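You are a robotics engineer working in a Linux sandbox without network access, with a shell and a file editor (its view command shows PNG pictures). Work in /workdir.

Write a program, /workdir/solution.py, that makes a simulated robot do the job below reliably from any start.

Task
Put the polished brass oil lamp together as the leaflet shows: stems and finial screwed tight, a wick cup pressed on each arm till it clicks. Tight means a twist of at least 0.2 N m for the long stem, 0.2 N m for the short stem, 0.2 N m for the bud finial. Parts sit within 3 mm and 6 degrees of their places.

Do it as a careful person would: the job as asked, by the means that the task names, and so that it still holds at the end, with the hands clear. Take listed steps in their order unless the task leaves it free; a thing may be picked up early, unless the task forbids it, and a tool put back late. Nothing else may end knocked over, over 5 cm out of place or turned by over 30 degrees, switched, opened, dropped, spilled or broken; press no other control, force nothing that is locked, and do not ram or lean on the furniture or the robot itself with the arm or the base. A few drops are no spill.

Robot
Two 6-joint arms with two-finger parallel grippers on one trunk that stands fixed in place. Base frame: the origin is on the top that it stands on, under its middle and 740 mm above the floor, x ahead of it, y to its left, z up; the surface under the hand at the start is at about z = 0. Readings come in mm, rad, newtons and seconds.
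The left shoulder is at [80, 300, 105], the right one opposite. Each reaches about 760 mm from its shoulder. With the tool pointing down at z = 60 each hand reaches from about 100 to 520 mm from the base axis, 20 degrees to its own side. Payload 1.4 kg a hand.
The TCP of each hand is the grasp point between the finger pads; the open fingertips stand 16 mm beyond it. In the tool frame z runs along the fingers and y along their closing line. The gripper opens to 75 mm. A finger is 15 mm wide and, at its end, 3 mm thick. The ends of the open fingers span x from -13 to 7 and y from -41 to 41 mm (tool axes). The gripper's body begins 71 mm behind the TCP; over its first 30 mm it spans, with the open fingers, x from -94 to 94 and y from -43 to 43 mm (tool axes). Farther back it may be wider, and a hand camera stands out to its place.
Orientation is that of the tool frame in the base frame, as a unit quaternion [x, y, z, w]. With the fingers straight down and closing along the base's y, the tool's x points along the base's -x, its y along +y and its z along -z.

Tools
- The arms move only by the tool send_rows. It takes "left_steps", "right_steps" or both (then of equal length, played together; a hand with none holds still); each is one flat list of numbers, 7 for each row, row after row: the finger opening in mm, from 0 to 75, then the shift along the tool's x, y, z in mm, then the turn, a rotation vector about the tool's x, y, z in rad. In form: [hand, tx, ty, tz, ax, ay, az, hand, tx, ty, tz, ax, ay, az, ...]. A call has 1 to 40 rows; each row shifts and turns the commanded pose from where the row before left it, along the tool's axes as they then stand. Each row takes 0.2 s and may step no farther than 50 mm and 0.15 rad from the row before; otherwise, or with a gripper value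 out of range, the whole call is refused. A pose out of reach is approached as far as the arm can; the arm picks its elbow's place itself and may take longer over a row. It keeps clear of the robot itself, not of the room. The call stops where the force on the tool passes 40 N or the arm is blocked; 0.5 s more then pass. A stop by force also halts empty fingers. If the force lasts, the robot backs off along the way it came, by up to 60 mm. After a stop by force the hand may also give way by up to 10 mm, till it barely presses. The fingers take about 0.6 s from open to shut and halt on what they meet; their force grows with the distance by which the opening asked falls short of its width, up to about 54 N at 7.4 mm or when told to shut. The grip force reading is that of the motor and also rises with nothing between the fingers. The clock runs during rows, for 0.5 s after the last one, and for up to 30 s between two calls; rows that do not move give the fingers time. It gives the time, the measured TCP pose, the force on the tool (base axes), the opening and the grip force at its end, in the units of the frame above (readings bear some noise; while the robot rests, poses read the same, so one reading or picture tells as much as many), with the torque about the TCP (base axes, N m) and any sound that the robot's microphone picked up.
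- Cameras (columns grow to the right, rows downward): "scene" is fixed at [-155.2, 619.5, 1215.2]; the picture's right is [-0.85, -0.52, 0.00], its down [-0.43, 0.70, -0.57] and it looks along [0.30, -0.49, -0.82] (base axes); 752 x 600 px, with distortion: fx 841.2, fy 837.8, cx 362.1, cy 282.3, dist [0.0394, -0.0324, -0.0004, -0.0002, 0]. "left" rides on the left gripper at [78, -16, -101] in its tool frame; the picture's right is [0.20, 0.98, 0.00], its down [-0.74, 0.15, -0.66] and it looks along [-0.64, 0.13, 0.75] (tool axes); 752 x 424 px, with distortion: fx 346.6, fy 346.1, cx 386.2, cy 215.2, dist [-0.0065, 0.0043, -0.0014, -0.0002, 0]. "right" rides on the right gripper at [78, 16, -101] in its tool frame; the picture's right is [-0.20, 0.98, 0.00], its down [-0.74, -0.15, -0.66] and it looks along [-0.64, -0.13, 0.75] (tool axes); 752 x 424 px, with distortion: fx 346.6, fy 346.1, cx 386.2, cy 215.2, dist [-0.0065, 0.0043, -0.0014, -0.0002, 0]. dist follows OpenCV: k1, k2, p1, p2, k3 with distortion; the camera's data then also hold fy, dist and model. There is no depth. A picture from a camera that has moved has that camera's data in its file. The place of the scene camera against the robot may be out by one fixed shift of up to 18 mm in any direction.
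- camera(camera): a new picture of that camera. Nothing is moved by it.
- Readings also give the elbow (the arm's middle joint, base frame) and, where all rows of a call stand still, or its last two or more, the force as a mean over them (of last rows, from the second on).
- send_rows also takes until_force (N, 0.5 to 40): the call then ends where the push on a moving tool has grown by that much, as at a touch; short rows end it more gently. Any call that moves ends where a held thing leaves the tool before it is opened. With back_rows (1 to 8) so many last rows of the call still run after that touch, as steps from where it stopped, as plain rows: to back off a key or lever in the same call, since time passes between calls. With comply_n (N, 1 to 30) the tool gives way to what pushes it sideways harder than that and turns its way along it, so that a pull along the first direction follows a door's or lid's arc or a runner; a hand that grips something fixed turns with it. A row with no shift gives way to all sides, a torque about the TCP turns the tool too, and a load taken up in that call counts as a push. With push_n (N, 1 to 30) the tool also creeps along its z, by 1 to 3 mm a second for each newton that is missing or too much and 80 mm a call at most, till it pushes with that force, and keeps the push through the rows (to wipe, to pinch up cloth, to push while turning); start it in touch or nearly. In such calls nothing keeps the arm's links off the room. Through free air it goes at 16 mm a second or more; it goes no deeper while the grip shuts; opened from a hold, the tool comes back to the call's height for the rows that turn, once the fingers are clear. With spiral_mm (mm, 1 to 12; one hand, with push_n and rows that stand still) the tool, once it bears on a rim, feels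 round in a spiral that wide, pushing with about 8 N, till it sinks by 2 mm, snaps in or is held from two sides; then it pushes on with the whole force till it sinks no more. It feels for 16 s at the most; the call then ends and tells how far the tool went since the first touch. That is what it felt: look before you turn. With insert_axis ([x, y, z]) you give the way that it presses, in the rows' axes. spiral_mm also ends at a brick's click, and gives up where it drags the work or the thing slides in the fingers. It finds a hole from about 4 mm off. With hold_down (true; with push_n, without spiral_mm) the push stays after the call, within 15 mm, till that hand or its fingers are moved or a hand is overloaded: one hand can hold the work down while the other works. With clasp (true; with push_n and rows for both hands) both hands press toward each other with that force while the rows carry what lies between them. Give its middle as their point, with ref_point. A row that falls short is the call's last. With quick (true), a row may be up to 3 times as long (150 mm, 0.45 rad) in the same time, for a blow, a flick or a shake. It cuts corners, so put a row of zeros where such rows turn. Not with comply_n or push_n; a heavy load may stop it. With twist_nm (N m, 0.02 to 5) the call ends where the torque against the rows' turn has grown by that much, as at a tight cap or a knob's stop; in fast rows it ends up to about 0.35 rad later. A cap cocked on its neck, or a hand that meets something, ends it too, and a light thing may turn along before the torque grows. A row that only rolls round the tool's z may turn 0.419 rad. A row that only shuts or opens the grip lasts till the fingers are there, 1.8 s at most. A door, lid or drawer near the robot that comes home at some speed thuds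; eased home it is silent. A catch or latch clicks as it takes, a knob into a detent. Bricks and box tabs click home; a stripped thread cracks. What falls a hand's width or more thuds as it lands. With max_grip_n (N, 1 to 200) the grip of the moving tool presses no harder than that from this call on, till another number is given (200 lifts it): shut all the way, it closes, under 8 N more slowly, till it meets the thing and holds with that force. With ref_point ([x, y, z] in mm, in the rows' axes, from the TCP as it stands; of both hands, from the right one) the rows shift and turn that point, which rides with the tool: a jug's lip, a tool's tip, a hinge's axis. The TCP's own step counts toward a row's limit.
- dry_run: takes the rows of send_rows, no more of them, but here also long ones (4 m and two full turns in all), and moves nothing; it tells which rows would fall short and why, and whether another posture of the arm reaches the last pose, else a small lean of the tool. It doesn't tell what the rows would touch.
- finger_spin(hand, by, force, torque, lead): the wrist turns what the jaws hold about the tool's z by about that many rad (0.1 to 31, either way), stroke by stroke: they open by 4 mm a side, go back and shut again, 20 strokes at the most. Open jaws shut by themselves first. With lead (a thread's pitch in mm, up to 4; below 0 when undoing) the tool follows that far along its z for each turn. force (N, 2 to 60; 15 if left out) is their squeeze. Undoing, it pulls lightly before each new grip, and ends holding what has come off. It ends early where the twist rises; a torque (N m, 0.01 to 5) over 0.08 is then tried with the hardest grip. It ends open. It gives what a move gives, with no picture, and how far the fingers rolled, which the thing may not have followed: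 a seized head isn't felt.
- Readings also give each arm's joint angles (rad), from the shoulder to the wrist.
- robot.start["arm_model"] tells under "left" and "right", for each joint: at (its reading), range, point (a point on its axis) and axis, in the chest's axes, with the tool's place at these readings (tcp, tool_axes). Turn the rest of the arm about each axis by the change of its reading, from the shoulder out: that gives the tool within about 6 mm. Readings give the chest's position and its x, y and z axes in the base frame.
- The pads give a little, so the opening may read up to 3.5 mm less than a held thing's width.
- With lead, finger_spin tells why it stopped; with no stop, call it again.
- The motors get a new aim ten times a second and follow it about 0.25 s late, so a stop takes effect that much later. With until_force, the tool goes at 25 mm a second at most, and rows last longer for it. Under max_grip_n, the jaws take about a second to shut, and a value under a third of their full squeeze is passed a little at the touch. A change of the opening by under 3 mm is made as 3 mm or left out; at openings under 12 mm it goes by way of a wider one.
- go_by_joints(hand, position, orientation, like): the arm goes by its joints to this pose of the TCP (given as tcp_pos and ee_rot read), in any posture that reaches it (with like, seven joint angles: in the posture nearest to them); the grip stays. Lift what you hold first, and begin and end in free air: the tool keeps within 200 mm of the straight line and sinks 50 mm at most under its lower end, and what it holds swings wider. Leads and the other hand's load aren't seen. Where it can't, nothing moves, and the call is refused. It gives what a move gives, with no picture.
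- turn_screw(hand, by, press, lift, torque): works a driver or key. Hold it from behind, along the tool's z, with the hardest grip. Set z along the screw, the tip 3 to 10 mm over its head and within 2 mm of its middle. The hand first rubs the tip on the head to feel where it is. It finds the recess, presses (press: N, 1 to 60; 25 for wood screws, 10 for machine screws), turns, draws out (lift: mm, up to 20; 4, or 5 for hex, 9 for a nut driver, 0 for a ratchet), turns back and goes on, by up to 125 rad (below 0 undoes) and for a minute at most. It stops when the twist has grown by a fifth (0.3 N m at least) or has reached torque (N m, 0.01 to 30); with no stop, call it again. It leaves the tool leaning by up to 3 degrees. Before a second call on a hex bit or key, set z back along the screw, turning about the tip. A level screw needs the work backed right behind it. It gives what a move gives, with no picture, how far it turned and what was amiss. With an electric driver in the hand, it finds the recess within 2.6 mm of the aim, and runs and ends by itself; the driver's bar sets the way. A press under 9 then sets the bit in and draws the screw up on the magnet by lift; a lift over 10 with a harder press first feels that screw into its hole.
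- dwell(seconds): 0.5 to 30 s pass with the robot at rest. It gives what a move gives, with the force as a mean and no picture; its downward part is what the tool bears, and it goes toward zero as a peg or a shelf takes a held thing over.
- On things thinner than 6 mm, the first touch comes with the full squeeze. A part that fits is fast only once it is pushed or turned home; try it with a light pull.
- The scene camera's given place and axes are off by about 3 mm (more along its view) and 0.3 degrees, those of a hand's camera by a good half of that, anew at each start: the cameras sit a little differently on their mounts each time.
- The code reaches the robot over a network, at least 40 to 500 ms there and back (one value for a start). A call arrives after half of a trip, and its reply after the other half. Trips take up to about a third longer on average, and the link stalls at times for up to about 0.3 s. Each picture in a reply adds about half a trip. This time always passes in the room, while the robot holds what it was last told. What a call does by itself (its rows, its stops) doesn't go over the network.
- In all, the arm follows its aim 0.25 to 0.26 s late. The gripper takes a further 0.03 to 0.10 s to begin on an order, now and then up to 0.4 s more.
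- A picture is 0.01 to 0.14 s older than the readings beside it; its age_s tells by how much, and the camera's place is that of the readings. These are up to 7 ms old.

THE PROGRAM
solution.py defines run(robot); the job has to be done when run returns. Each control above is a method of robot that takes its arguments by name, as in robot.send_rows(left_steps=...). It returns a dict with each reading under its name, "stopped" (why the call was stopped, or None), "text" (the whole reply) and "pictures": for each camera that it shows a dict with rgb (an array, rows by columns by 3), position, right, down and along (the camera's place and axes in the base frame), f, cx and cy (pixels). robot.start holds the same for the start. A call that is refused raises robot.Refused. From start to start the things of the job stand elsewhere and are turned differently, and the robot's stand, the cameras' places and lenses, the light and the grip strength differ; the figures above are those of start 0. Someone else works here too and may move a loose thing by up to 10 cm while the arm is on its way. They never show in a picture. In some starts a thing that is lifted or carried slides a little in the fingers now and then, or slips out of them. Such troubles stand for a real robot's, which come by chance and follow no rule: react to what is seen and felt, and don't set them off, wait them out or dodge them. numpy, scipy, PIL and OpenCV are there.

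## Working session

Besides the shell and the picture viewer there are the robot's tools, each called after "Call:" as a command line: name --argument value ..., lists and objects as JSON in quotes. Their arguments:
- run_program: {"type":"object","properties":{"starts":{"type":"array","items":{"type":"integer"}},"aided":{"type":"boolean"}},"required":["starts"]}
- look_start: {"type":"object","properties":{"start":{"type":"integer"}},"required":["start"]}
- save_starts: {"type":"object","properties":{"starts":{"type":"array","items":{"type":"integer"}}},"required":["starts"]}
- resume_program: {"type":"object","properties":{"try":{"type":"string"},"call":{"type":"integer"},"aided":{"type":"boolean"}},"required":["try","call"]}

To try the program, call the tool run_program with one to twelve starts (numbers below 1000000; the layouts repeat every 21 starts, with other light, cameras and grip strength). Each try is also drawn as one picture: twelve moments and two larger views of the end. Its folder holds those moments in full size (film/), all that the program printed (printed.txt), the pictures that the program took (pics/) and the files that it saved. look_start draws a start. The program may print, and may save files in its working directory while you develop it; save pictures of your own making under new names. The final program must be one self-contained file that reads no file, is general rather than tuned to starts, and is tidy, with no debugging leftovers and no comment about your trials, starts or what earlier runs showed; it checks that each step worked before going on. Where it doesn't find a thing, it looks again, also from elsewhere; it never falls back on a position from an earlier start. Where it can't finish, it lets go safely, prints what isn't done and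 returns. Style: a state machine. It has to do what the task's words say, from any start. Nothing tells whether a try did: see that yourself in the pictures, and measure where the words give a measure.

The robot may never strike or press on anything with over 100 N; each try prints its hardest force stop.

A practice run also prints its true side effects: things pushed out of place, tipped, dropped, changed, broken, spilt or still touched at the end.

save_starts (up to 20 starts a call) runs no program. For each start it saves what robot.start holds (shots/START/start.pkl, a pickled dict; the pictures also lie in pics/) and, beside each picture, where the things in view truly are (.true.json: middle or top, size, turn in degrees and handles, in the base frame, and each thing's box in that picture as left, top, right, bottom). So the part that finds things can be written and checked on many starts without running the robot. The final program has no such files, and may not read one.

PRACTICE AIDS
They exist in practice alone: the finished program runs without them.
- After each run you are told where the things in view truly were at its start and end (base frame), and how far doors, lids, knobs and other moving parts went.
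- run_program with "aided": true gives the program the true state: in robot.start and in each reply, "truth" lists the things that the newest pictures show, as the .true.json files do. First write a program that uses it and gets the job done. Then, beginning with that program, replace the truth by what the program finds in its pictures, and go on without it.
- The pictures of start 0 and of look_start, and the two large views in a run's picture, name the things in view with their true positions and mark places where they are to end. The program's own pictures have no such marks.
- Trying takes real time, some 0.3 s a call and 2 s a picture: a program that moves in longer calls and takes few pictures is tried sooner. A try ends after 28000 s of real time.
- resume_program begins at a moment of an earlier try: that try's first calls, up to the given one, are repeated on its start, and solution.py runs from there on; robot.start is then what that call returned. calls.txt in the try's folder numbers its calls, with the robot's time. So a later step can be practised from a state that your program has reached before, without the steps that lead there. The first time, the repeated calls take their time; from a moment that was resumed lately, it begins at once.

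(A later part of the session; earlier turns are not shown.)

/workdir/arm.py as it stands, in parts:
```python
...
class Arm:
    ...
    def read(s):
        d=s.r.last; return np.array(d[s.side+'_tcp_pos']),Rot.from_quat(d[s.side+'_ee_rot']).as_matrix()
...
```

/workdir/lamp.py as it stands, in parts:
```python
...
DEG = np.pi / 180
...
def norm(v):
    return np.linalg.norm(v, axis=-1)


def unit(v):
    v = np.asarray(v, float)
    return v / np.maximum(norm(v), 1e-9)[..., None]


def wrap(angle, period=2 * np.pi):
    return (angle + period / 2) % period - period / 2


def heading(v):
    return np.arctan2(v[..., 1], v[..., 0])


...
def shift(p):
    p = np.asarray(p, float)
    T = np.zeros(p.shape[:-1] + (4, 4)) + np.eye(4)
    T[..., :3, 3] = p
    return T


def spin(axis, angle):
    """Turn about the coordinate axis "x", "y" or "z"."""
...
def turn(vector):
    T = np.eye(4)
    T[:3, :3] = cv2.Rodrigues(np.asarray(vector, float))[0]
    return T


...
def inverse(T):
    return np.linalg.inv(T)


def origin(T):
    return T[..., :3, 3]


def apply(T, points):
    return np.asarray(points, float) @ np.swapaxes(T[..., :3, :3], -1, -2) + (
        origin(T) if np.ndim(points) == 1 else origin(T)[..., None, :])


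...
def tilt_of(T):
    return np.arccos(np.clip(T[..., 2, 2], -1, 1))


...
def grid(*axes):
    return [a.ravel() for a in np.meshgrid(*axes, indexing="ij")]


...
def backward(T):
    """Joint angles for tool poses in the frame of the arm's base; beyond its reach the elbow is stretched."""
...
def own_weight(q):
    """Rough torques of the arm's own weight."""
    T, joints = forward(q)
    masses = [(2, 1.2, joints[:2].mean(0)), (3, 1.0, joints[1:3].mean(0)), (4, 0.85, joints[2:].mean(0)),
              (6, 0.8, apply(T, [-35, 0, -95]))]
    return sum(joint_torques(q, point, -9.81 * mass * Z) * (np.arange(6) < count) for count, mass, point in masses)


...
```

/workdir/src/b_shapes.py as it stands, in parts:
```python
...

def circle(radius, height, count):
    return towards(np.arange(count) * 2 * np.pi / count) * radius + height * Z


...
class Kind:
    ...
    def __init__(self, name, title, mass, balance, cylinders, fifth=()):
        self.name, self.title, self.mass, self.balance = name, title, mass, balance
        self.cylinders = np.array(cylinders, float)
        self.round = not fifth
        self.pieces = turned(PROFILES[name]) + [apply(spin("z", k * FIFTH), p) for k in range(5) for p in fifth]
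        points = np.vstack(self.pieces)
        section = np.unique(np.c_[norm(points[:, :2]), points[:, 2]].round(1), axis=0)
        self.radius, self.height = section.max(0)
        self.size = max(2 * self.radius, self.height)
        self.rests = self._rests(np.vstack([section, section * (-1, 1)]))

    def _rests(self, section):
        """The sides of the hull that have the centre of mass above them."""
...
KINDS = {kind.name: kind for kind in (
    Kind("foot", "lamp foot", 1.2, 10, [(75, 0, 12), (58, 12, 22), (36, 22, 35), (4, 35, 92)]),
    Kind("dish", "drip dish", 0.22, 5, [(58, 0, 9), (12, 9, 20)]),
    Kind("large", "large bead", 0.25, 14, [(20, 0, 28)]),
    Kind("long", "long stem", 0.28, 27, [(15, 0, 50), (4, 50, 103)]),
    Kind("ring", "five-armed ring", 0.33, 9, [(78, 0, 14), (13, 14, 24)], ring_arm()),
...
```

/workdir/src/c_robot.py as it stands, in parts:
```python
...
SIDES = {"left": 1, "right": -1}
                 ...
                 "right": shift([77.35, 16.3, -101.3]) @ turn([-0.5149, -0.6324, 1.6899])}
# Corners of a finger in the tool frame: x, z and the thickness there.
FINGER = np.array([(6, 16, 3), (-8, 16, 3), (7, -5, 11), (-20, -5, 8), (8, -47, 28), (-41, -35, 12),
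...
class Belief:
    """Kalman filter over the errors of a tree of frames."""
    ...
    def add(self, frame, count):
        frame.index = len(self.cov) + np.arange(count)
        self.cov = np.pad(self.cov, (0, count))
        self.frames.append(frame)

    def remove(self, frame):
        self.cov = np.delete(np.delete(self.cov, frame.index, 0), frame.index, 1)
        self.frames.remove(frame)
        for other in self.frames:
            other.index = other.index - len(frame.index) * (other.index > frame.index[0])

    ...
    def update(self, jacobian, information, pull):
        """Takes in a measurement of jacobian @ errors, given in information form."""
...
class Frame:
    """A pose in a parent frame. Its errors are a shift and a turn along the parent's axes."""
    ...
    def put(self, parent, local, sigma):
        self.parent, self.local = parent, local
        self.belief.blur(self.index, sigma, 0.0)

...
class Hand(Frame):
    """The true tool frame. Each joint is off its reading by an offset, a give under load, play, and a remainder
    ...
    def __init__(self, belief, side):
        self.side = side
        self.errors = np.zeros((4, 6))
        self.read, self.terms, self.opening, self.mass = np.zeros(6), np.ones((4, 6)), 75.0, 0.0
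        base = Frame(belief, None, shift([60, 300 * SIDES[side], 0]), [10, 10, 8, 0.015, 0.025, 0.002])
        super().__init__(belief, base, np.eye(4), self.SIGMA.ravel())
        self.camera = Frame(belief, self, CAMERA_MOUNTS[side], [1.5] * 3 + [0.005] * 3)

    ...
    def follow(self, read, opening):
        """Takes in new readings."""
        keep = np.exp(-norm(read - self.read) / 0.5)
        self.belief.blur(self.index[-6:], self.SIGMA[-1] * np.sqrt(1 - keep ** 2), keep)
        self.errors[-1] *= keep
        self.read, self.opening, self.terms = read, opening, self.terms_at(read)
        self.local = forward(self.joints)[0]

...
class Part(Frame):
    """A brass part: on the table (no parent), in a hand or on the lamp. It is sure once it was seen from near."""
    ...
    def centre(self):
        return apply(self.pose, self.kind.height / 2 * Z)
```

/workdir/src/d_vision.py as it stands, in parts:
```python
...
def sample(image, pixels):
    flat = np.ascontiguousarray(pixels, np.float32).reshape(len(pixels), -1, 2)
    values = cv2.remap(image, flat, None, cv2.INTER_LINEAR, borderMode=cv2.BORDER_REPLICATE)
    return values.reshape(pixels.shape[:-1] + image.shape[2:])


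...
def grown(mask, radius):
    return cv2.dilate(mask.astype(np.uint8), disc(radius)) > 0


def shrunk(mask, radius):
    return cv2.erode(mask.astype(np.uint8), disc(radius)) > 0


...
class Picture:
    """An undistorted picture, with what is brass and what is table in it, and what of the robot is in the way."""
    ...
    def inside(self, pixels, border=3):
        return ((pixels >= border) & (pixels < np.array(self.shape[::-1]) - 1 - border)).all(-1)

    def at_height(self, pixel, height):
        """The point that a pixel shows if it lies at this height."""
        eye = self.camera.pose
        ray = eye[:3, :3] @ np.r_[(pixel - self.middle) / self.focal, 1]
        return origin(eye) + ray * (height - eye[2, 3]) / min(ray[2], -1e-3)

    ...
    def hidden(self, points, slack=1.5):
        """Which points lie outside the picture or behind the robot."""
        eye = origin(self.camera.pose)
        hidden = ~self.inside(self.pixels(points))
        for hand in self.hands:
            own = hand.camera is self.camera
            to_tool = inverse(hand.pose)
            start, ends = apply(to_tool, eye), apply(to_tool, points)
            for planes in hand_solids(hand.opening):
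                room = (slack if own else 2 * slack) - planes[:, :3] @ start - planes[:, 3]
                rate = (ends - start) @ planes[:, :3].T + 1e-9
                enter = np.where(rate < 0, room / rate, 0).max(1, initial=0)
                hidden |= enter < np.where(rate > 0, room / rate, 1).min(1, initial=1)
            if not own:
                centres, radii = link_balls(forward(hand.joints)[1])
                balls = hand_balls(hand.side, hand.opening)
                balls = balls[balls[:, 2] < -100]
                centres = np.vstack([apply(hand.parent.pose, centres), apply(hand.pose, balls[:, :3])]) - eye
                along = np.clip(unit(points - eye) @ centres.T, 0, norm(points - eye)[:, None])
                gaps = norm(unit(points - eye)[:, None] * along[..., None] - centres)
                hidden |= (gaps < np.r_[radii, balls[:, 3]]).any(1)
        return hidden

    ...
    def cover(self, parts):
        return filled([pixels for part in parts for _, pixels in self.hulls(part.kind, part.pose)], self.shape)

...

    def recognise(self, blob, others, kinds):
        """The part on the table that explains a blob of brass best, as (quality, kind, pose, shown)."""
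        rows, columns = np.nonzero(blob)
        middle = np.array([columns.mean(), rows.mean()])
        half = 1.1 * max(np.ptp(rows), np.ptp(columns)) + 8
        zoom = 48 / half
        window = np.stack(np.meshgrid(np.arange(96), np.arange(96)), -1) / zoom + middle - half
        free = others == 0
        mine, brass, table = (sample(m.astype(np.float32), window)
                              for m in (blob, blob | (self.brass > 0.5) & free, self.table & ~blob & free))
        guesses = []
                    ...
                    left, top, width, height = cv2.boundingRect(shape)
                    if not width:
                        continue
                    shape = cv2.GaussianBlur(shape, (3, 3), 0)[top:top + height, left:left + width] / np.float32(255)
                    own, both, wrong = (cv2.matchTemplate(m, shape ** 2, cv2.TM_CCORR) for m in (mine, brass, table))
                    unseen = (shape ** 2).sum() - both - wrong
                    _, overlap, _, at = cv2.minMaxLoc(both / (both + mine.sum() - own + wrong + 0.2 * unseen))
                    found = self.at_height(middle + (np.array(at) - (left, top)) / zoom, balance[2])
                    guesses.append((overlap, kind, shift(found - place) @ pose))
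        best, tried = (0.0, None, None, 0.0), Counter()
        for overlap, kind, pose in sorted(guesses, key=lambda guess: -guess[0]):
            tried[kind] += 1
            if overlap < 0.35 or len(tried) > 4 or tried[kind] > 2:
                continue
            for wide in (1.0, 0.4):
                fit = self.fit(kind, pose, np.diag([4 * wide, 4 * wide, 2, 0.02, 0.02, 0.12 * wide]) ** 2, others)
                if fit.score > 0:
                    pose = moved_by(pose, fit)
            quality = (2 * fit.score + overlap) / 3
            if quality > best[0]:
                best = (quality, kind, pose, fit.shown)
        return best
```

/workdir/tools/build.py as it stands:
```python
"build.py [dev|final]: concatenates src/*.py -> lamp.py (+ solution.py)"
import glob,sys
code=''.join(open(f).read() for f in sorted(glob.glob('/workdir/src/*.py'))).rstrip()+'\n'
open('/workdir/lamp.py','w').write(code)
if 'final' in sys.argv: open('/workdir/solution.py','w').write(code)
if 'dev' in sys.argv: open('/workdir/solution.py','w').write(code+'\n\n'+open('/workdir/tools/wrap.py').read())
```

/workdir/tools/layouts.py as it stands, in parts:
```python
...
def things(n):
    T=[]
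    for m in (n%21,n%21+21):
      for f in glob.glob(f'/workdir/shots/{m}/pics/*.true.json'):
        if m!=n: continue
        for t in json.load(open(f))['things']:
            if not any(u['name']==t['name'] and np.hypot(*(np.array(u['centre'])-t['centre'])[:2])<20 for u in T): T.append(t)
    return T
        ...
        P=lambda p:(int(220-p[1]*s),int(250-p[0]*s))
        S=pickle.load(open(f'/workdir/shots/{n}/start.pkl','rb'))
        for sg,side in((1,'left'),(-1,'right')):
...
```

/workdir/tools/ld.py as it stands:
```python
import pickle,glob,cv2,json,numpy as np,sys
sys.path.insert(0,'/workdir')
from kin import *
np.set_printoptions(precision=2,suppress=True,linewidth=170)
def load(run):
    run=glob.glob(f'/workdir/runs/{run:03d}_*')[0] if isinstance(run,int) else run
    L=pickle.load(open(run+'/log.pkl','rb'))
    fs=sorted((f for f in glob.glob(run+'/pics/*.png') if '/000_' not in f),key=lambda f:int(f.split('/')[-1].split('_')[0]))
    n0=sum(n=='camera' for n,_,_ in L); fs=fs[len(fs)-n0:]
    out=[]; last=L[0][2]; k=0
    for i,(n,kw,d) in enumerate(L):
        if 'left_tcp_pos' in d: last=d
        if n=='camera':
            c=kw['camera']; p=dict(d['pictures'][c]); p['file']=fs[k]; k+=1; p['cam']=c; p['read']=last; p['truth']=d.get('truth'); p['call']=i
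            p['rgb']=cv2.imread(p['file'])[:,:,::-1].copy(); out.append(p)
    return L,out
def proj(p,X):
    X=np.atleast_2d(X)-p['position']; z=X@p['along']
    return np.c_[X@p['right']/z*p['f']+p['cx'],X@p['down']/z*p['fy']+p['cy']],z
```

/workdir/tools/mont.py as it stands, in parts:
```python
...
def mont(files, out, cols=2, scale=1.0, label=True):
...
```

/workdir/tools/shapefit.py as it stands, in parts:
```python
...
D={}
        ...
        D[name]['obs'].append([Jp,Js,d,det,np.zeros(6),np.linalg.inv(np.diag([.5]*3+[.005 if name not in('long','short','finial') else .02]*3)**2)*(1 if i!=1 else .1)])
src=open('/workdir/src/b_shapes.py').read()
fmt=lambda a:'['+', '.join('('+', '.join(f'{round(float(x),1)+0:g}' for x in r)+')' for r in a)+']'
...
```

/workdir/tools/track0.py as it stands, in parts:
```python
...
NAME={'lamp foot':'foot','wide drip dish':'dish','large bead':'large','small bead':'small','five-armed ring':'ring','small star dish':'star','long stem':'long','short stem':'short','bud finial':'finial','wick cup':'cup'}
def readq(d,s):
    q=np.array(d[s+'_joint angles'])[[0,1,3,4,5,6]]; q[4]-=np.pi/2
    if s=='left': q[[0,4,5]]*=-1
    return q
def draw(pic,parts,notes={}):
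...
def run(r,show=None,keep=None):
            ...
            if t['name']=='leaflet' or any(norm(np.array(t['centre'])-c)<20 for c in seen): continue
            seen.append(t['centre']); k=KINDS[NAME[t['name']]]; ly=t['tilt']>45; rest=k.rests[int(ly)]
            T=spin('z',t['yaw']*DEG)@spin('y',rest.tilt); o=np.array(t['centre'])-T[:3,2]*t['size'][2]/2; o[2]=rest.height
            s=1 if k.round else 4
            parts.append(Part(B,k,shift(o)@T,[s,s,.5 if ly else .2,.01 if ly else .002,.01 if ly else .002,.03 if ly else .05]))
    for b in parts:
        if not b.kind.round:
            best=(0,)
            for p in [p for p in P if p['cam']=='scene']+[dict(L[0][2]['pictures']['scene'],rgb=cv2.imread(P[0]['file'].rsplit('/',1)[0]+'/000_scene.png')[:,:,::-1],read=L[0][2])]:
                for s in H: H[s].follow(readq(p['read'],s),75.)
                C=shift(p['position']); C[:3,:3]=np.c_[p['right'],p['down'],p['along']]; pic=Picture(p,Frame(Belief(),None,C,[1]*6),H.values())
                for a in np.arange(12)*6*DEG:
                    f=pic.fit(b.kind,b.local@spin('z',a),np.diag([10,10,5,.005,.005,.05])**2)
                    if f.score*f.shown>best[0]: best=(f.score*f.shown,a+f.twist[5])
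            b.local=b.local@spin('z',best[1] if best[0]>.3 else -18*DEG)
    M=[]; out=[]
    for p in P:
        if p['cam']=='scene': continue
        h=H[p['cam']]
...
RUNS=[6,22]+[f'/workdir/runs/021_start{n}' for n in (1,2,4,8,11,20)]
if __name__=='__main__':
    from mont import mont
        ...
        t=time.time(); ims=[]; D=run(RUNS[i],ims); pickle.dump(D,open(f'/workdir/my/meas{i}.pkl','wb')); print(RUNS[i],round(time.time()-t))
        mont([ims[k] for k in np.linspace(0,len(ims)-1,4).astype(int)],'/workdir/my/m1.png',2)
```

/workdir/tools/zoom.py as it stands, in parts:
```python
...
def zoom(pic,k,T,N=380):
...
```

```bash
cd /workdir && python - <<'E'
import re
s=open('src/c_robot.py').read()
s=re.sub(r'    SIGMA = np.array\(.*?\]\]\)','''    SIGMA = np.array([[12, 12, 12, 45, 45, 40],
                      [0, 1, 1, 2, 2, 2],
                      [0, 0, 0, 3, 3, 2],
                      [1.5, 1, 1, 2, 2, 2]]) / 1000''',s,flags=re.S)
s=s.replace("[10, 10, 8, 0.015, 0.025, 0.002]","[10, 10, 6, 0.008, 0.02, 0.002]")
s=s.replace('''# Corners of a finger''','''# Upright cylinders (x, y, radius, bottom, top): the post in the middle and the two pedestals.
STAND = np.array([(0, 0, 50, 0, 50), (0, 0, 44, 50, 110), (0, 0, 28, 110, 1000),
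                  (60, 300, 58, 0, 150), (60, -300, 58, 0, 150)], float)
# Corners of a finger''')
open('src/c_robot.py','w').write(s)
s=open('src/d_vision.py').read()
s=s.replace('''        hidden = ~self.inside(self.pixels(points))
''','''        rays = points - eye
        nearest = eye + rays * np.clip(-rays[:, :2] @ eye[:2] / (norm(rays[:, :2]) ** 2 + 1e-9), 0, 1)[:, None]
        hidden = ~self.inside(self.pixels(points)) | (norm(nearest[:, :2]) < STAND[2, 2]) & (nearest[:, 2] < STAND[2, 4])
''').replace("unit(points - eye)","unit(rays)").replace("norm(points - eye)","norm(rays)")
open('src/d_vision.py','w').write(s)
E
cat > src/e_world.py <<'E'
LEAFLET_WIDTH, LEAFLET_DEPTH, LEAFLET_HEIGHT, LEAFLET_LEAN = 420.0, 193.0, 265.0, 0.36


def resting_sigma(pose, across, yaw):
    """Uncertainty of a part on the table, given that of its place and its direction."""
    if 0.1 < tilt_of(pose) < 3:
        return [across, across, 0.7, 0.015, 0.015, yaw]
    return [across, across, 0.25, 0.002, 0.002, yaw]


class World:
    """What the cameras have shown so far."""

    def __init__(self, robot):
        self.robot = robot
        self.belief = Belief()
        self.hands = {side: Hand(self.belief, side) for side in SIDES}
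        self.scene_camera = None
        self.parts = []
        self.foot = None
        self.leads = []                 # places of brass that has not been recognised
        self.leaflet = None             # pose of the middle of its lower edge, x into it
        self.scene_table = False        # which pixels of the scene picture have shown the table
        self.last_scene = None

    def loose(self, kind=None):
        return [part for part in self.parts if not part.parent and part is not self.foot and kind in (None, part.kind)]

    def forget(self, part):
        self.parts.remove(part)
        self.belief.remove(part)

    def spread(self, frame, against, point):
        """Jacobian and covariance of one frame's pose against another, about a point."""
        jacobian = frame.jacobian(point) - against.jacobian(point)
        return jacobian, jacobian @ self.belief.cov @ jacobian.T

    def look(self, name):
        """Takes a picture and brings everything up to date. Returns the parts that were found in it."""
        data = self.robot.camera(camera=name)["pictures"][name]
        if name == "scene" and not self.scene_camera:
            pose = shift(data["position"])
            pose[:3, :3] = Rotation.from_matrix(np.c_[data["right"], data["down"], data["along"]]).as_matrix()
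            self.scene_camera = Frame(self.belief, None, pose, [10, 10, 10, 0.006, 0.006, 0.006])
        picture = Picture(data, self.scene_camera if name == "scene" else self.hands[name].camera, list(self.hands.values()))
        if name == "scene":
            self.last_scene = picture
            self.scene_table = self.scene_table | picture.table | (picture.brass > 0.5)
        return self._track(picture) + self._discover(picture)

    def _measure(self, picture, part):
        jacobian, cov = self.spread(part, picture.camera, part.centre)
        fit = picture.fit(part.kind, part.pose, 2 * cov, picture.cover(other for other in self.parts if other is not part))
        if part.sure and fit.score > 0.55 and fit.shown > 0.12:
            surprise = fit.twist @ np.linalg.pinv(cov, 1e-12) @ fit.twist
            trust = min(1.0, 12 / (6 + surprise))
            self.belief.update(jacobian, trust * fit.information, trust * fit.pull)
        return fit

    def _track(self, picture):
        def prominence(part):
            rim = apply(part.pose, circle(part.kind.radius, part.kind.height / 2, 8))
            return part.kind.size * picture.detail(part.centre) * (0.1 + np.mean(~picture.hidden(rim)))

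        seen = []
        for part in sorted(self.parts, key=lambda part: (not part.sure, -prominence(part))):
            detail = picture.detail(part.centre)
            if detail * part.kind.size < 10 or detail < 0.6 and picture.camera is not self.scene_camera:
                continue
            fit = self._measure(picture, part)
            if not part.parent:
                area = picture.cover([part]) > 0
                gone = fit.score < 0.5 and fit.shown > 0.3 and area.any() and picture.table[area].mean() > 0.4
                doubtful = fit.shown > 0.7 and (fit.score < 0.45 and detail > 1.1 if part.sure else detail > 1.1 * part.detail)
                if part is self.foot:
                    if gone:
                        part.put(None, part.local, resting_sigma(part.local, 35, 0.3))
                elif gone or doubtful and self._steep(picture, part.centre):
                    self.forget(part)
                    if not gone:
                        self.leads.append(part.centre)
                    continue
            if fit.score > 0.55 and fit.shown > 0.12:
                seen.append(part)
        return seen

    @staticmethod
    def _steep(picture, point):
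        return unit(origin(picture.camera.pose) - point)[2] > 0.33

    def _blobs(self, picture):
        """Patches of brass on the table that no known part explains, the largest first, with their places."""
        brass = (picture.brass > 0.5) & ~grown(picture.cover(self.parts), 3)
        count, labels, stats, middles = cv2.connectedComponentsWithStats(shrunk(grown(brass, 1), 1).astype(np.uint8))
        for label in 1 + np.argsort(-stats[1:, cv2.CC_STAT_AREA]):
            place = picture.at_height(middles[label], 10)
            reach = min(norm(place - origin(hand.parent.pose)) for hand in self.hands.values())
            if stats[label, cv2.CC_STAT_AREA] > 170 * picture.detail(place) ** 2 and reach < 820 and self._steep(picture, place):
                blob = labels == label
                if picture.table[grown(blob, 4) & ~grown(blob, 2)].mean() > 0.3:
                    borders = cv2.findContours(blob.astype(np.uint8), cv2.RETR_EXTERNAL, cv2.CHAIN_APPROX_NONE)[0]
                    yield cv2.drawContours(blob.astype(np.uint8), borders, -1, 1, -1) > 0, place

    def _discover(self, picture):
        self.leads = [lead for lead in self.leads if picture.detail(lead) < 0.9 or not self._steep(picture, lead)
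                      or picture.hidden(lead + circle(25, 0, 6)).any()]
        found = []
        for blob, place in self._blobs(picture):
            others = picture.cover(self.parts)
            if others[blob].mean() > 128:
                continue
            fitted = Counter(part.kind.name for part in self.parts if part.parent or part is self.foot)
            kinds = [kind for name, kind in KINDS.items() if fitted[name] < (5 if name == "cup" else 1)]
            quality, kind, pose, shown = picture.recognise(blob, others, kinds)
            if quality > 0.62 and shown > 0.4:
                found.append(self._add(picture, kind, pose, quality > 0.7 and shown > (0.6 if kind.size > 110 else 0.85)))
            elif (all(norm(place - lead) > 40 for lead in self.leads)
                  and all(norm((place - part.centre)[:2]) > part.kind.size / 2 + 10 for part in self.parts)):
                self.leads.append(place)
        return [part for part in found if part in self.parts]

    def _add(self, picture, kind, pose, clear):
        rest = min(kind.rests, key=lambda rest: abs(rest.tilt - tilt_of(pose)))
        part = Part(self.belief, kind, laid(pose, rest), resting_sigma(pose, 12, 0.1))
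        part.detail = picture.detail(part.centre)
        part.sure = clear and part.detail * kind.size > (38 if kind.size < 50 or kind.size > 110 else 48)
        for other in self.loose():
            twin = other.kind is kind and kind.name != "cup" and part.sure and other.sure
            if twin or norm((other.centre - part.centre)[:2]) < 0.8 * min(kind.radius, other.kind.radius):
                self.forget(other)
        self.parts.append(part)
        self.leads = [lead for lead in self.leads if norm((lead - part.centre)[:2]) > kind.size / 2 + 15]
        if part.sure:
            self._measure(picture, part)
            if kind.name == "foot":
                self.foot = part
        return part

    def on_table(self, points):
        """Which points the scene camera has seen to be well on the table."""
        pixels = self.last_scene.pixels(points)
        table = shrunk(grown(self.scene_table, 4), 12).astype(np.uint8)
        return self.last_scene.inside(pixels) & (sample(table, pixels) > 0)

    def leaflet_evidence(self, poses):
        """How well the leaflet's pale, leaning sheet at each pose stands out in the last scene picture."""
        picture = self.last_scene
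        across, up = np.linspace(-1, 1, 11) * (LEAFLET_WIDTH / 2 - 15), np.linspace(20, LEAFLET_HEIGHT - 20, 4)
        border = np.array([(0, y, 0, 0, -1) for y in across] + [(LEAFLET_HEIGHT, y, 1, 0, 1) for y in across[::2]]
                          + [(z, side * LEAFLET_WIDTH / 2, 1, side, 0) for z in up for side in (-1, 1)])
        z, y, free, out_y, out_z = border.T
        edge, outward = np.c_[LEAFLET_LEAN * z, y, z], 11 * np.c_[LEAFLET_LEAN * out_z, out_y, out_z]
        shown = ~picture.hidden(apply(poses, edge).reshape(-1, 3)).reshape(len(poses), -1)
        inner, outer = (picture.pixels(apply(poses, edge + sign * outward)) for sign in (-1, 1))
        pale = np.log(cv2.morphologyEx(picture.rgb[..., 2], cv2.MORPH_CLOSE, np.ones((5, 5))) + 10)
        step = np.clip((sample(pale, inner) - sample(pale, outer)) / 0.2, -0.3, 1)
        table = picture.table.astype(np.float32)
        return (shown * step * (1 - sample(table, inner)) * np.maximum(free, sample(table, outer))).mean(1)


E
python - <<'E'
s=open('/workdir/src/b_shapes.py').read()
s=s.replace('''def circle(''','''def laid(pose, rest):
    """The pose nearest to the given one in which a part lies on the table in this way."""
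    yaw = heading(pose[:3, 2] if 0.1 < rest.tilt < 3 else np.cos(rest.tilt) * pose[:3, 0])
    return shift([*origin(pose)[:2], rest.height]) @ spin("z", yaw) @ spin("y", rest.tilt)


def circle(''',1)
open('/workdir/src/b_shapes.py','w').write(s)
E
cat > tools/det.py <<'E'
from track0 import *
from layouts import things
from mont import mont
class R:
    def __init__(s,S): s.S=S
    def camera(s,camera): return s.S
def report(W,T):
    T=[t for t in T if t['name']!='leaflet']; out=[]; used=set()
    for b in W.parts:
        i=int(np.argmin([norm((b.centre-t['centre'])[:2]) for t in T])); t=T[i]; d=norm((b.centre-t['centre'])[:2]); n=NAME[t['name']]
        if d>40: out.append(f'GHOST {b.kind.name} {b.sure} {b.centre.round()}'); continue
        used.add(i)
        if n!=b.kind.name or abs(tilt_of(b.pose)/DEG-t['tilt'])>10 or t['tilt']>45 and abs(wrap(heading(b.pose[:3,2])-t['yaw']*DEG))>.3: out.append(f"{n}->{b.kind.name}{tilt_of(b.pose)/DEG:.0f}"+'!!'*int(b.sure))
    lead=lambda t:any(norm((l-t['centre'])[:2])<70 for l in W.leads)
    return f"sure {sum(b.sure for b in W.parts)}/{len(W.parts)} leads {len(W.leads)} miss {[NAME[t['name']]+'?'*lead(t) for i,t in enumerate(T) if i not in used]} {out}"
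if __name__=='__main__':
  ims=[]
  for n in map(int,sys.argv[1:]):
    S=pickle.load(open(f'/workdir/shots/{n}/start.pkl','rb')); W=World(R(S)); t=time.time()
    for s in SIDES: W.hands[s].follow(readq(S,s),75.)
    W.look('scene'); print(n,f'{time.time()-t:.1f}s',report(W,things(n))); ims.append(draw(W.last_scene,W.parts,{b:b.kind.name for b in W.parts}))
  mont(ims[:2],'/workdir/my/m1.png',2)
E
python tools/build.py; python tools/det.py $(seq 0 20)
```

```text
0 2.3s sure 3/11 leads 2 miss ['large?', 'star', 'finial?'] ['dish->dish180', 'cup->cup65', 'cup->cup65', 'cup->cup65']
1 2.5s sure 3/14 leads 0 miss [] ['cup->large0', 'cup->cup180']
2 2.7s sure 3/11 leads 2 miss ['ring', 'star?', 'cup?'] ['dish->dish180!!', 'cup->large90', 'cup->cup65', 'small->small90']
3 2.4s sure 3/12 leads 2 miss ['ring?'] ['dish->dish180!!', 'small->small90', 'cup->cup65', 'cup->cup65', 'cup->cup65', 'cup->cup65']
4 2.2s sure 5/10 leads 3 miss ['finial?', 'cup?', 'cup?'] ['small->small90', 'cup->cup65', 'large->large90', 'cup->cup65']
5 2.2s sure 2/10 leads 2 miss ['large?', 'long', 'cup?'] ['star->star180', 'dish->dish180', 'cup->large0', 'small->small90']
6 2.3s sure 5/11 leads 1 miss ['star?', 'cup'] ['dish->dish180!!', 'cup->cup65', 'large->large90', 'cup->cup65', 'small->small90']
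7 2.6s sure 4/12 leads 2 miss ['dish?', 'finial?'] ['cup->cup180', 'cup->cup180', 'cup->cup180', 'cup->cup180', 'small->small90']
8 2.4s sure 3/13 leads 0 miss [] ['dish->dish180!!', 'star->star180', 'cup->large0', 'cup->cup65', 'large->cup65', 'small->small90']
9 2.6s sure 2/13 leads 1 miss ['ring?'] ['dish->dish180!!', 'cup->large0', 'cup->large0', 'cup->cup180', 'large->cup65', 'small->small90']
10 2.2s sure 3/12 leads 0 miss ['cup'] ['dish->dish180!!', 'cup->large0', 'cup->cup65', 'large->large90', 'small->small90']
11 2.0s sure 4/12 leads 0 miss ['large', 'finial'] ['dish->dish180!!', 'cup->cup65', 'cup->cup65', 'cup->cup65']
12 2.5s sure 2/12 leads 1 miss ['star?'] ['dish->dish180', 'cup->large0', 'cup->large0', 'cup->large0', 'cup->large0', 'small->small90']
13 2.7s sure 3/11 leads 3 miss ['ring?', 'star?'] ['dish->dish180!!', 'cup->large0', 'cup->cup65', 'large->large90']
14 2.3s sure 2/12 leads 1 miss ['long?', 'finial'] ['cup->large0', 'cup->cup65', 'cup->cup65', 'small->small90']
15 2.6s sure 3/11 leads 3 miss ['ring?', 'star?'] ['dish->dish180!!', 'cup->cup65', 'large->large90', 'small->small90']
16 2.3s sure 3/11 leads 2 miss ['ring?', 'cup?', 'cup?'] ['dish->dish180!!', 'cup->cup180', 'large->cup65', 'cup->cup65', 'small->small90']
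17 2.7s sure 3/12 leads 1 miss ['ring', 'finial?'] ['dish->dish180', 'star->star180!!', 'large->large90', 'cup->cup65', 'cup->cup65', 'cup->cup65', 'cup->small90', 'small->small90']
18 2.7s sure 3/14 leads 0 miss [] ['cup->cup180', 'cup->cup180']
19 2.3s sure 2/12 leads 0 miss ['star'] ['dish->dish180', 'cup->cup65', 'cup->cup65', 'cup->cup65', 'large->large90', 'small->small90']
20 3.0s sure 2/11 leads 3 miss ['ring?', 'small', 'star?'] ['dish->dish180', 'cup->cup65', 'cup->cup65', 'cup->cup65', 'large->cup65']
```

```bash
cd /workdir && python - <<'E'
s=open('src/b_shapes.py').read()
s=s.replace('''        self.rests = self._rests(np.vstack([section, section * (-1, 1)]))
''','''        self.screwed = name in ("long", "short", "finial")
        self.rests = self._rests(np.vstack([section, section * (-1, 1)]))
        self.usual_rest = self.rests[1 if self.screwed else 0]
''')
open('src/b_shapes.py','w').write(s)
s=open('src/d_vision.py').read()
s=s.replace('''    def recognise(self, blob, others, kinds):
        """The part on the table that explains a blob of brass best, as (quality, kind, pose, shown)."""
''','''    def marks(self, kind, pose):
        """From -1 to 1: whether the end of a part that faces the camera shows its dark hole or its pale wick."""
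        facing = unit(origin(self.camera.pose) - origin(pose)) @ pose[:3, 2]
        wick = kind.name == "cup" and facing > 0
        points = apply(pose, circle(2, 17 if wick else kind.height * (facing > 0), 6))
        if abs(facing) < 0.35 or facing > 0 and (kind.screwed or kind.name == "foot") or self.hidden(points).any():
            return 0.4 * (kind.screwed or kind.name == "foot")
        around = sample(self.rgb, self.pixels(points.mean(0) + circle(8.5, 0, 8) @ pose[:3, :3].T))
        _, green, blue = sample(self.rgb, self.pixels(points)).T
        if wick:
            return np.clip((np.median(blue / (green + 5)) - 0.62) / 0.12, -1, 1)
        return np.clip((0.68 - green.min() / (np.median(around[:, 1]) + 1)) / 0.2, -1, 1)

    def recognise(self, blob, others, kinds, dropped):
        """The part on the table that explains a blob of brass best, as (quality, kind, pose, shown). Only the
        kinds that have been dropped are likely to lie in an unusual way."""
''')
s=s.replace("guesses.append((overlap, kind, shift(found - place) @ pose))","""pose = shift(found - place) @ pose
                    odd = 0 if rest is kind.usual_rest else 0.01 if kind in dropped else 0.13
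                    guesses.append((overlap - odd, overlap, odd, (kind, rest), pose))""")
s=s.replace('''        for overlap, kind, pose in sorted(guesses, key=lambda guess: -guess[0]):
            tried[kind] += 1
            if overlap < 0.35 or len(tried) > 4 or tried[kind] > 2:
''','''        for _, overlap, odd, (kind, rest), pose in sorted(guesses, key=lambda guess: -guess[0]):
            tried[kind, rest] += 1
            if overlap < 0.3 or len(tried) > 7 or tried[kind, rest] > (4 if kind in dropped else 2) or odd > 1.1 - best[0]:
''')
s=s.replace("quality = (2 * fit.score + overlap) / 3","quality = (fit.score + np.sqrt(overlap)) / 2 + 0.1 * self.marks(kind, pose) - odd")
open('src/d_vision.py','w').write(s)
s=open('src/e_world.py').read()
s=s.replace("recognise(blob, others, kinds)","recognise(blob, others, kinds, self.dropped)").replace("quality > 0.62","quality > 0.72").replace("quality > 0.7 and","quality > 0.82 and")
s=s.replace("        self.leaflet = None ","        self.dropped = set()            # kinds of which one has fallen\n        self.leaflet = None ")
open('src/e_world.py','w').write(s)
E
python tools/build.py; python tools/det.py 9 16 0 1 2 3 4 5 6 7 8 10 11 12 13 14 15 17 18 19 20
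```

```text
9 2.6s sure 2/13 leads 1 miss ['ring?'] []
16 2.4s sure 3/11 leads 2 miss ['ring?', 'cup?', 'cup?'] []
0 2.5s sure 3/11 leads 2 miss ['large?', 'star', 'finial?'] []
1 2.5s sure 3/14 leads 0 miss [] []
2 2.7s sure 3/11 leads 2 miss ['ring', 'star?', 'cup?'] []
3 2.5s sure 3/12 leads 2 miss ['ring?'] []
4 2.2s sure 5/11 leads 2 miss ['finial?', 'cup?'] []
5 2.4s sure 1/10 leads 2 miss ['dish?', 'large?', 'long'] []
6 2.4s sure 5/12 leads 0 miss ['cup'] []
7 2.8s sure 4/12 leads 2 miss ['dish?', 'finial?'] []
8 2.4s sure 3/13 leads 0 miss [] ['cup->large0']
10 2.6s sure 3/12 leads 0 miss ['cup'] []
11 2.3s sure 4/12 leads 0 miss ['large', 'finial'] []
12 2.5s sure 2/12 leads 1 miss ['star?'] []
13 2.8s sure 3/11 leads 3 miss ['ring?', 'star?'] ['short->finial94']
14 2.5s sure 2/12 leads 1 miss ['long?', 'finial'] []
15 2.8s sure 3/11 leads 3 miss ['ring?', 'star?'] ['cup->large0']
17 2.8s sure 3/12 leads 1 miss ['ring', 'finial?'] []
18 2.7s sure 3/14 leads 0 miss [] []
19 2.4s sure 2/12 leads 0 miss ['star'] []
20 3.0s sure 2/11 leads 3 miss ['ring?', 'small', 'star?'] []
```

View /workdir/my/m1.png

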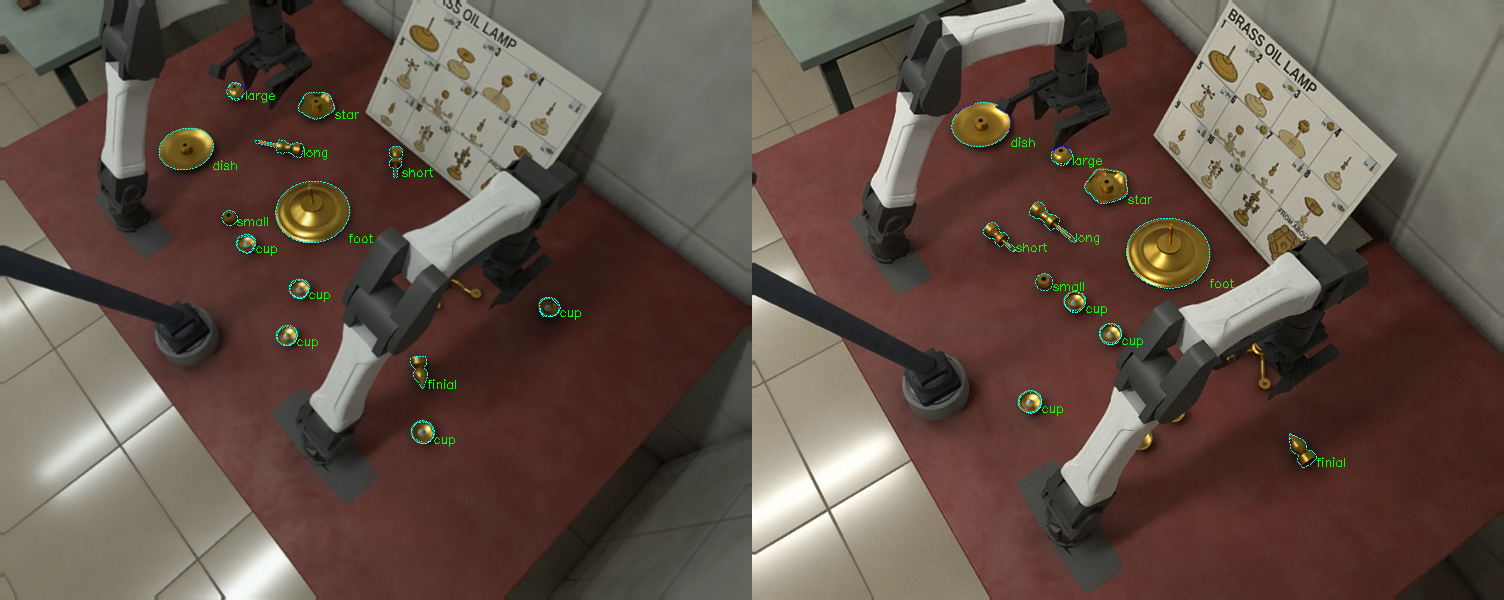

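```bash
cd /workdir && python - <<'E'
s=open('src/e_world.py').read()
s=s.replace("    def leaflet_evidence(self, poses):","""    def find_leaflet(self):
        \"\"\"Searches the last scene picture for the leaflet, and keeps the best find of all pictures.\"\"\"
        def best(candidates, count):
            poses = spin("z", candidates[:, 0] * DEG) @ shift(candidates[:, [1, 2, 0]] * (1, 1, 0))
            evidence = np.concatenate([self._leaflet_evidence(poses[i:i + 800]) for i in range(0, len(poses), 800)])
            order = np.argsort(-evidence)[:count]
            return candidates[order], poses[order[0]], evidence[order[0]]

        candidates = best(np.stack(grid(np.arange(-70, 71, 5), np.arange(380, 760, 14), np.arange(-560, 561, 40)), -1), 40)[0]
        for step in (1, 1, 0.5, 0.25):
            around = np.stack(grid([-2.5, 0, 2.5], [-12, -5, 0, 5, 12], [-20, 0, 20]), -1) * step
            candidates, pose, evidence = best((candidates[:, None] + around).reshape(-1, 3), 20)
        if evidence > self.leaflet_evidence:
            self.leaflet, self.leaflet_evidence = pose, evidence
            self.leaflet_pixel = self.last_scene.pixels(origin(pose))

    def leaflet_pose(self):
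        \"\"\"The middle of the leaflet's lower edge, with x pointing into it.\"\"\"
        return shift(self.last_scene.at_height(self.leaflet_pixel, 0) - origin(self.leaflet)) @ self.leaflet

    def _leaflet_evidence(self, poses):""")
s=s.replace("        self.leaflet = None             # pose of the middle of its lower edge, x into it\n","        self.leaflet, self.leaflet_pixel, self.leaflet_evidence = None, None, -1.0\n")
open('src/e_world.py','w').write(s)
E
python tools/build.py; cat > /tmp/t.py <<'E'
import sys; sys.path.insert(0,'/workdir/tools')
from det import *
for lean in (.3,.36,.42,.48):
  lamp.LEAFLET_LEAN=lean; ev=[]
  for n in (0,1,3,9,12,16,18):
    S=pickle.load(open(f'/workdir/shots/{n}/start.pkl','rb')); W=World(R(S)); W._discover=lambda p:[]
    for s in SIDES: W.hands[s].follow(readq(S,s),75.)
    W.look('scene'); t=time.time(); W.find_leaflet(); ev.append(round(float(W.leaflet_evidence),2))
  print(lean,ev,time.time()-t)
E
python /tmp/t.py; cat > tools/det2.py <<'E'
from det import *
def lf(W,T):
    t=[t for t in T if t['name']=='leaflet'][0]; P=W.leaflet_pose(); return (apply(inverse(P),t['centre'])[:2]-(96.5,0)).round(),round(heading(P[:3,0])/DEG-90-t['yaw']),round(float(W.leaflet_evidence),2)
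def alltruth(L):
    T=[]
    for d in [x[2] for x in L]:
        T+=[t for t in d.get('truth') or [] if all(norm(np.array(t['centre'])-u['centre'])>20 for u in T)]
    return T
if __name__=='__main__':
  for i in map(int,sys.argv[1:]):
    L,P=load(RUNS[i]); r=R(None); W=World(r); T=alltruth(L); t=time.time()
    for p in P:
        for s in SIDES: W.hands[s].follow(readq(p['read'],s),75.)
        r.S={'pictures':{p['cam']:p}}; W.look(p['cam'])
        if p['cam']=='scene': W.find_leaflet(); print('  ',report(W,T),lf(W,T))
    print(i,round(time.time()-t),report(W,T),lf(W,T))
E
python tools/det2.py 2 3 4 > /tmp/a.txt & python tools/det2.py 5 6 7; wait; cat /tmp/a.txt
```

```text
0.3 [0.57, 0.58, 0.55, 0.54, 0.75, 0.55, 0.56] 1.8137974739074707
0.36 [0.64, 0.6, 0.48, 0.52, 0.73, 0.61, 0.59] 1.7664859294891357
0.42 [0.61, 0.56, 0.48, 0.51, 0.73, 0.58, 0.57] 1.770148515701294
0.48 [0.65, 0.6, 0.72, 0.66, 0.72, 0.74, 0.65] 1.7449736595153809
   sure 3/13 leads 0 miss ['small', 'cup'] ['GHOST finial False [303. 903.  13.]'] (array([-6., 14.]), -2, 0.71)
   sure 3/13 leads 2 miss ['small?', 'cup?'] ['GHOST finial False [303. 903.  13.]'] (array([-2., 14.]), 0, 0.71)
5 15 sure 10/15 leads 0 miss [] ['GHOST finial False [303. 903.  13.]'] (array([ 2., 14.]), 0, 0.71)
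   sure 5/14 leads 0 miss [] [] (array([  5., -12.]), 0, 0.7)
   sure 5/14 leads 0 miss [] [] (array([  4., -10.]), 0, 0.71)
6 15 sure 11/14 leads 0 miss [] [] (array([  4., -13.]), 0, 0.71)
   sure 1/8 leads 3 miss ['large?', 'ring?', 'small', 'star', 'long', 'cup?'] [] (array([-15.,   4.]), 7, 0.56)
   sure 2/12 leads 2 miss ['ring?', 'cup?'] [] (array([-11.,  16.]), -2, 0.56)
7 17 sure 8/14 leads 0 miss [] ['cup->cup65', 'small->finial94'] (array([-11.,  17.]), -2, 0.56)
   sure 3/12 leads 1 miss ['dish?', 'cup'] [] (array([-10.,  -0.]), 0, 0.75)
   sure 4/14 leads 0 miss [] [] (array([-7.,  0.]), 0, 0.75)
2 17 sure 11/14 leads 0 miss [] [] (array([-1., -2.]), 0, 0.75)
   sure 2/6 leads 0 miss ['large', 'ring', 'long', 'finial', 'cup', 'cup', 'cup', 'cup'] [] (array([-22.,   3.]), 0, 0.72)
   sure 2/8 leads 3 miss ['ring', 'long?', 'finial', 'cup?', 'cup?', 'cup'] [] (array([-22.,   3.]), 0, 0.72)
3 14 sure 12/14 leads 0 miss [] [] (array([-17.,   8.]), 0, 0.72)
   sure 5/14 leads 0 miss [] [] (array([ -5., -19.]), 0, 0.7)
   sure 5/14 leads 0 miss [] [] (array([ -5., -19.]), 0, 0.7)
4 17 sure 11/15 leads 1 miss [] ['cup->finial94'] (array([ -3., -20.]), 0, 0.7)
```

```bash
cd /workdir && sed -i 's/(.3,.36,.42,.48)/(.53,.58,.63,.7,.75)/' /tmp/t.py && python /tmp/t.py
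```

```text
0.53 [0.92, 0.72, 0.72, 0.71, 0.76, 0.88, 0.72] 1.6051619052886963
0.58 [0.92, 0.72, 0.72, 0.71, 0.76, 0.92, 0.72] 1.6510298252105713
0.63 [0.92, 0.72, 0.72, 0.69, 0.72, 0.88, 0.68] 1.8248586654663086
0.7 [0.85, 0.56, 0.65, 0.65, 0.72, 0.62, 0.58] 1.8478457927703857
0.75 [0.61, 0.5, 0.51, 0.49, 0.68, 0.58, 0.52] 1.935920000076294
```

```bash
cd /workdir && sed -i 's/265.0, 0.36/265.0, 0.577/; s/reach < 820/reach < 770/' src/e_world.py
grep -h step runs/021_start1/printed.txt | head -13 | cut -c1-90; cat > /tmp/t.py <<'E'
import sys; sys.path.insert(0,'/workdir/tools')
from track0 import *
import re
np.set_printoptions(precision=1,suppress=True,linewidth=200)
for n in (1,2,4,8,11,20):
    L=pickle.load(open(f'/workdir/runs/021_start{n}/log.pkl','rb'))
    E=np.array([[float(x) for x in re.findall(r'-?[\d.]+',l)] for l in open(f'/workdir/runs/021_start{n}/printed.txt') if 'qerr' in l])
    for s in SIDES:
        T=shift(L[0][2][s+'_tcp_pos']); T[:3,:3]=Rotation.from_quat(L[0][2][s+'_ee_rot']).as_matrix(); T=shift([-60,-300*SIDES[s],0])@T; D=[]
        for nme,kw,d in L:
            if s+'_steps' in kw:
                q0=backward(T)
                for r in np.reshape(kw[s+'_steps'],(-1,7)): T=T@shift(r[1:4])@turn(r[4:])
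                q=backward(T); D.append((q-q0,1000*(readq(d,s)-q),own_weight(q)))
        dq,e,g=np.array(D)[:20].transpose(1,0,2); o=[]
        for j in range(6):
            A=np.c_[np.ones(20),np.tanh(dq[:,j]/.03),g[:,j]]; x=np.linalg.lstsq(A,e[:,j],rcond=1e-6)[0]; o.append([*x,np.std(e[:,j]),np.std(e[:,j]-A@x)])
        o=np.array(o).T; print(n,s[0],'fric',o[1],'grav',o[2],'sd',o[3],o[4])
E
python /tmp/t.py
```

```text
  step 1 [ 0.4  -0.06  1.9   5.2   6.76  6.07] [-3.6  -4.06 -2.1  -2.8  -1.24 -1.93]
  step 2 [ 4.4   6.94  6.9  13.2  13.76 15.07] [-3.6  -1.06 -1.1  -2.8  -2.24 -0.93]
  step 3 [ 9.4   8.94  9.9  17.2  17.76 23.07] [-2.6  -3.06 -2.1  -6.8  -6.24 -0.93]
  step 4 [16.4  13.94 13.9  33.2  32.76 34.07] [ 0.4  -2.06 -2.1   1.2   0.76  2.07]
  step 6 [21.4  27.94 15.9  50.2  46.76 41.07] [-2.6   3.94 -8.1   2.2  -1.24 -6.93]
  step 5 [23.4  26.94 15.9  45.2  44.76 41.07] [ 3.4   6.94 -4.1   5.2   4.76  1.07]
  step 4 [16.4  24.94 11.9  36.2  31.76 34.07] [ 0.4   8.94 -4.1   4.2  -0.24  2.07]
  step 3 [13.4  13.94 11.9  26.2  25.76 23.07] [ 1.4   1.94 -0.1   2.2   1.76 -0.93]
  step 2 [ 7.4  10.94  6.9  22.2  18.76 11.07] [-0.6   2.94 -1.1   6.2   2.76 -4.93]
  step 0 [ 2.4  -0.06  4.9  -3.8   1.76  1.07] [ 2.4  -0.06  4.9  -3.8   1.76  1.07]
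  step 1 [ 4.4   1.94  6.9  -0.8   6.76  6.07] [ 0.4  -2.06  2.9  -8.8  -1.24 -1.93]
  step 2 [ 6.4   5.94  6.9  13.2  10.76 11.07] [-1.6  -2.06 -1.1  -2.8  -5.24 -4.93]
  step 3 [14.4  10.94  9.9  24.2  25.76 22.07] [ 2.4  -1.06 -2.1   0.2   1.76 -1.93]
1 l fric [-1.  -0.8 -0.8 -1.3 -0.9 -5.1] grav [ 0.  -0.4  0.6  0.2 19.1  2.2] sd [7.5 5.2 7.5 4.8 6.1 7.4] [7.5 5.  7.5 4.7 5.6 5.9]
1 r fric [-3.9 -3.3 -5.3 -5.2 -5.1 -3.7] grav [   0.     0.2    7.7  -11.5   -7.6 -241.1] sd [7.5 6.2 7.9 6.4 6.  6.6] [6.5 5.5 6.5 4.2 4.3 5.6]
2 l fric [-1.7 -1.7 -2.  -1.6 -2.2 -2.7] grav [   0.     0.1    6.    -2.4    6.3 -274.6] sd [4.4 3.8 5.5 4.4 3.8 4.4] [4.1 3.5 5.2 4.2 2.8 3.5]
2 r fric [-0.8 -2.3 -2.9 -2.  -3.7 -3.4] grav [  0.   -0.6  -1.5  -0.   -1.4 322.4] sd [6.7 6.5 7.3 6.3 4.2 8. ] [6.6 5.9 6.7 6.  2.6 7.1]
4 l fric [-2.6 -0.9 -0.  -1.1 -2.8 -3.5] grav [ 0.  -0.2 -0.3  2.9  5.9 88.7] sd [4.2 5.2 6.2 4.3 4.2 4.5] [3.5 5.1 6.2 4.  3.  3.2]
4 r fric [-2.2 -3.  -2.7 -2.2 -1.3 -2.6] grav [  0.    0.5   2.5  -4.6  17.4 -53.7] sd [5.3 5.5 8.2 4.4 4.8 4.4] [4.8 5.  7.8 3.9 4.  3.7]
8 l fric [-0.4 -2.6 -2.7 -2.  -2.1 -2.9] grav [  0.   -0.1  -9.2   4.9  -7.3 -32.7] sd [3.5 4.2 5.4 4.5 3.4 4.4] [3.5 3.5 3.9 3.4 3.  3.5]
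8 r fric [-0.8 -3.  -3.1 -2.4 -2.3 -2.4] grav [ 0.   0.1  2.8 -1.7 16.8 46.5] sd [5.1 3.6 3.9 3.4 5.  4.3] [5.1 2.5 2.8 2.7 3.7 3.6]
11 l fric [-2.2 -1.4  0.  -1.2 -0.  -2.1] grav [   0.     0.1   -4.3    1.1   34.6 -563.4] sd [6.6 5.5 4.9 4.2 4.3 8.3] [6.3 5.3 4.8 4.  3.1 7.8]
11 r fric [-0.6 -5.1 -2.8 -3.3 -4.6 -3.8] grav [ 0.   1.1 -4.8 -0.  -4.4 50.1] sd [6.5 5.7 5.1 5.4 5.2 7.3] [6.5 4.2 4.1 4.6 3.6 6.3]
20 l fric [-1.1 -2.3 -4.6 -0.6 -1.1 -2.8] grav [  0.   -0.9  -7.4   6.1   3.7 166.1] sd [5.6 4.2 6.4 4.1 5.3 5.8] [5.5 2.6 3.9 3.4 5.2 5.2]
20 r fric [-1.8 -2.2 -4.  -2.5 -3.8 -3.5] grav [ 0.  -0.6  0.5  1.3 15.4 50.9] sd [3.2 4.8 5.8 4.2 6.5 5.8] [2.7 3.9 4.5 3.4 4.6 4.8]
```

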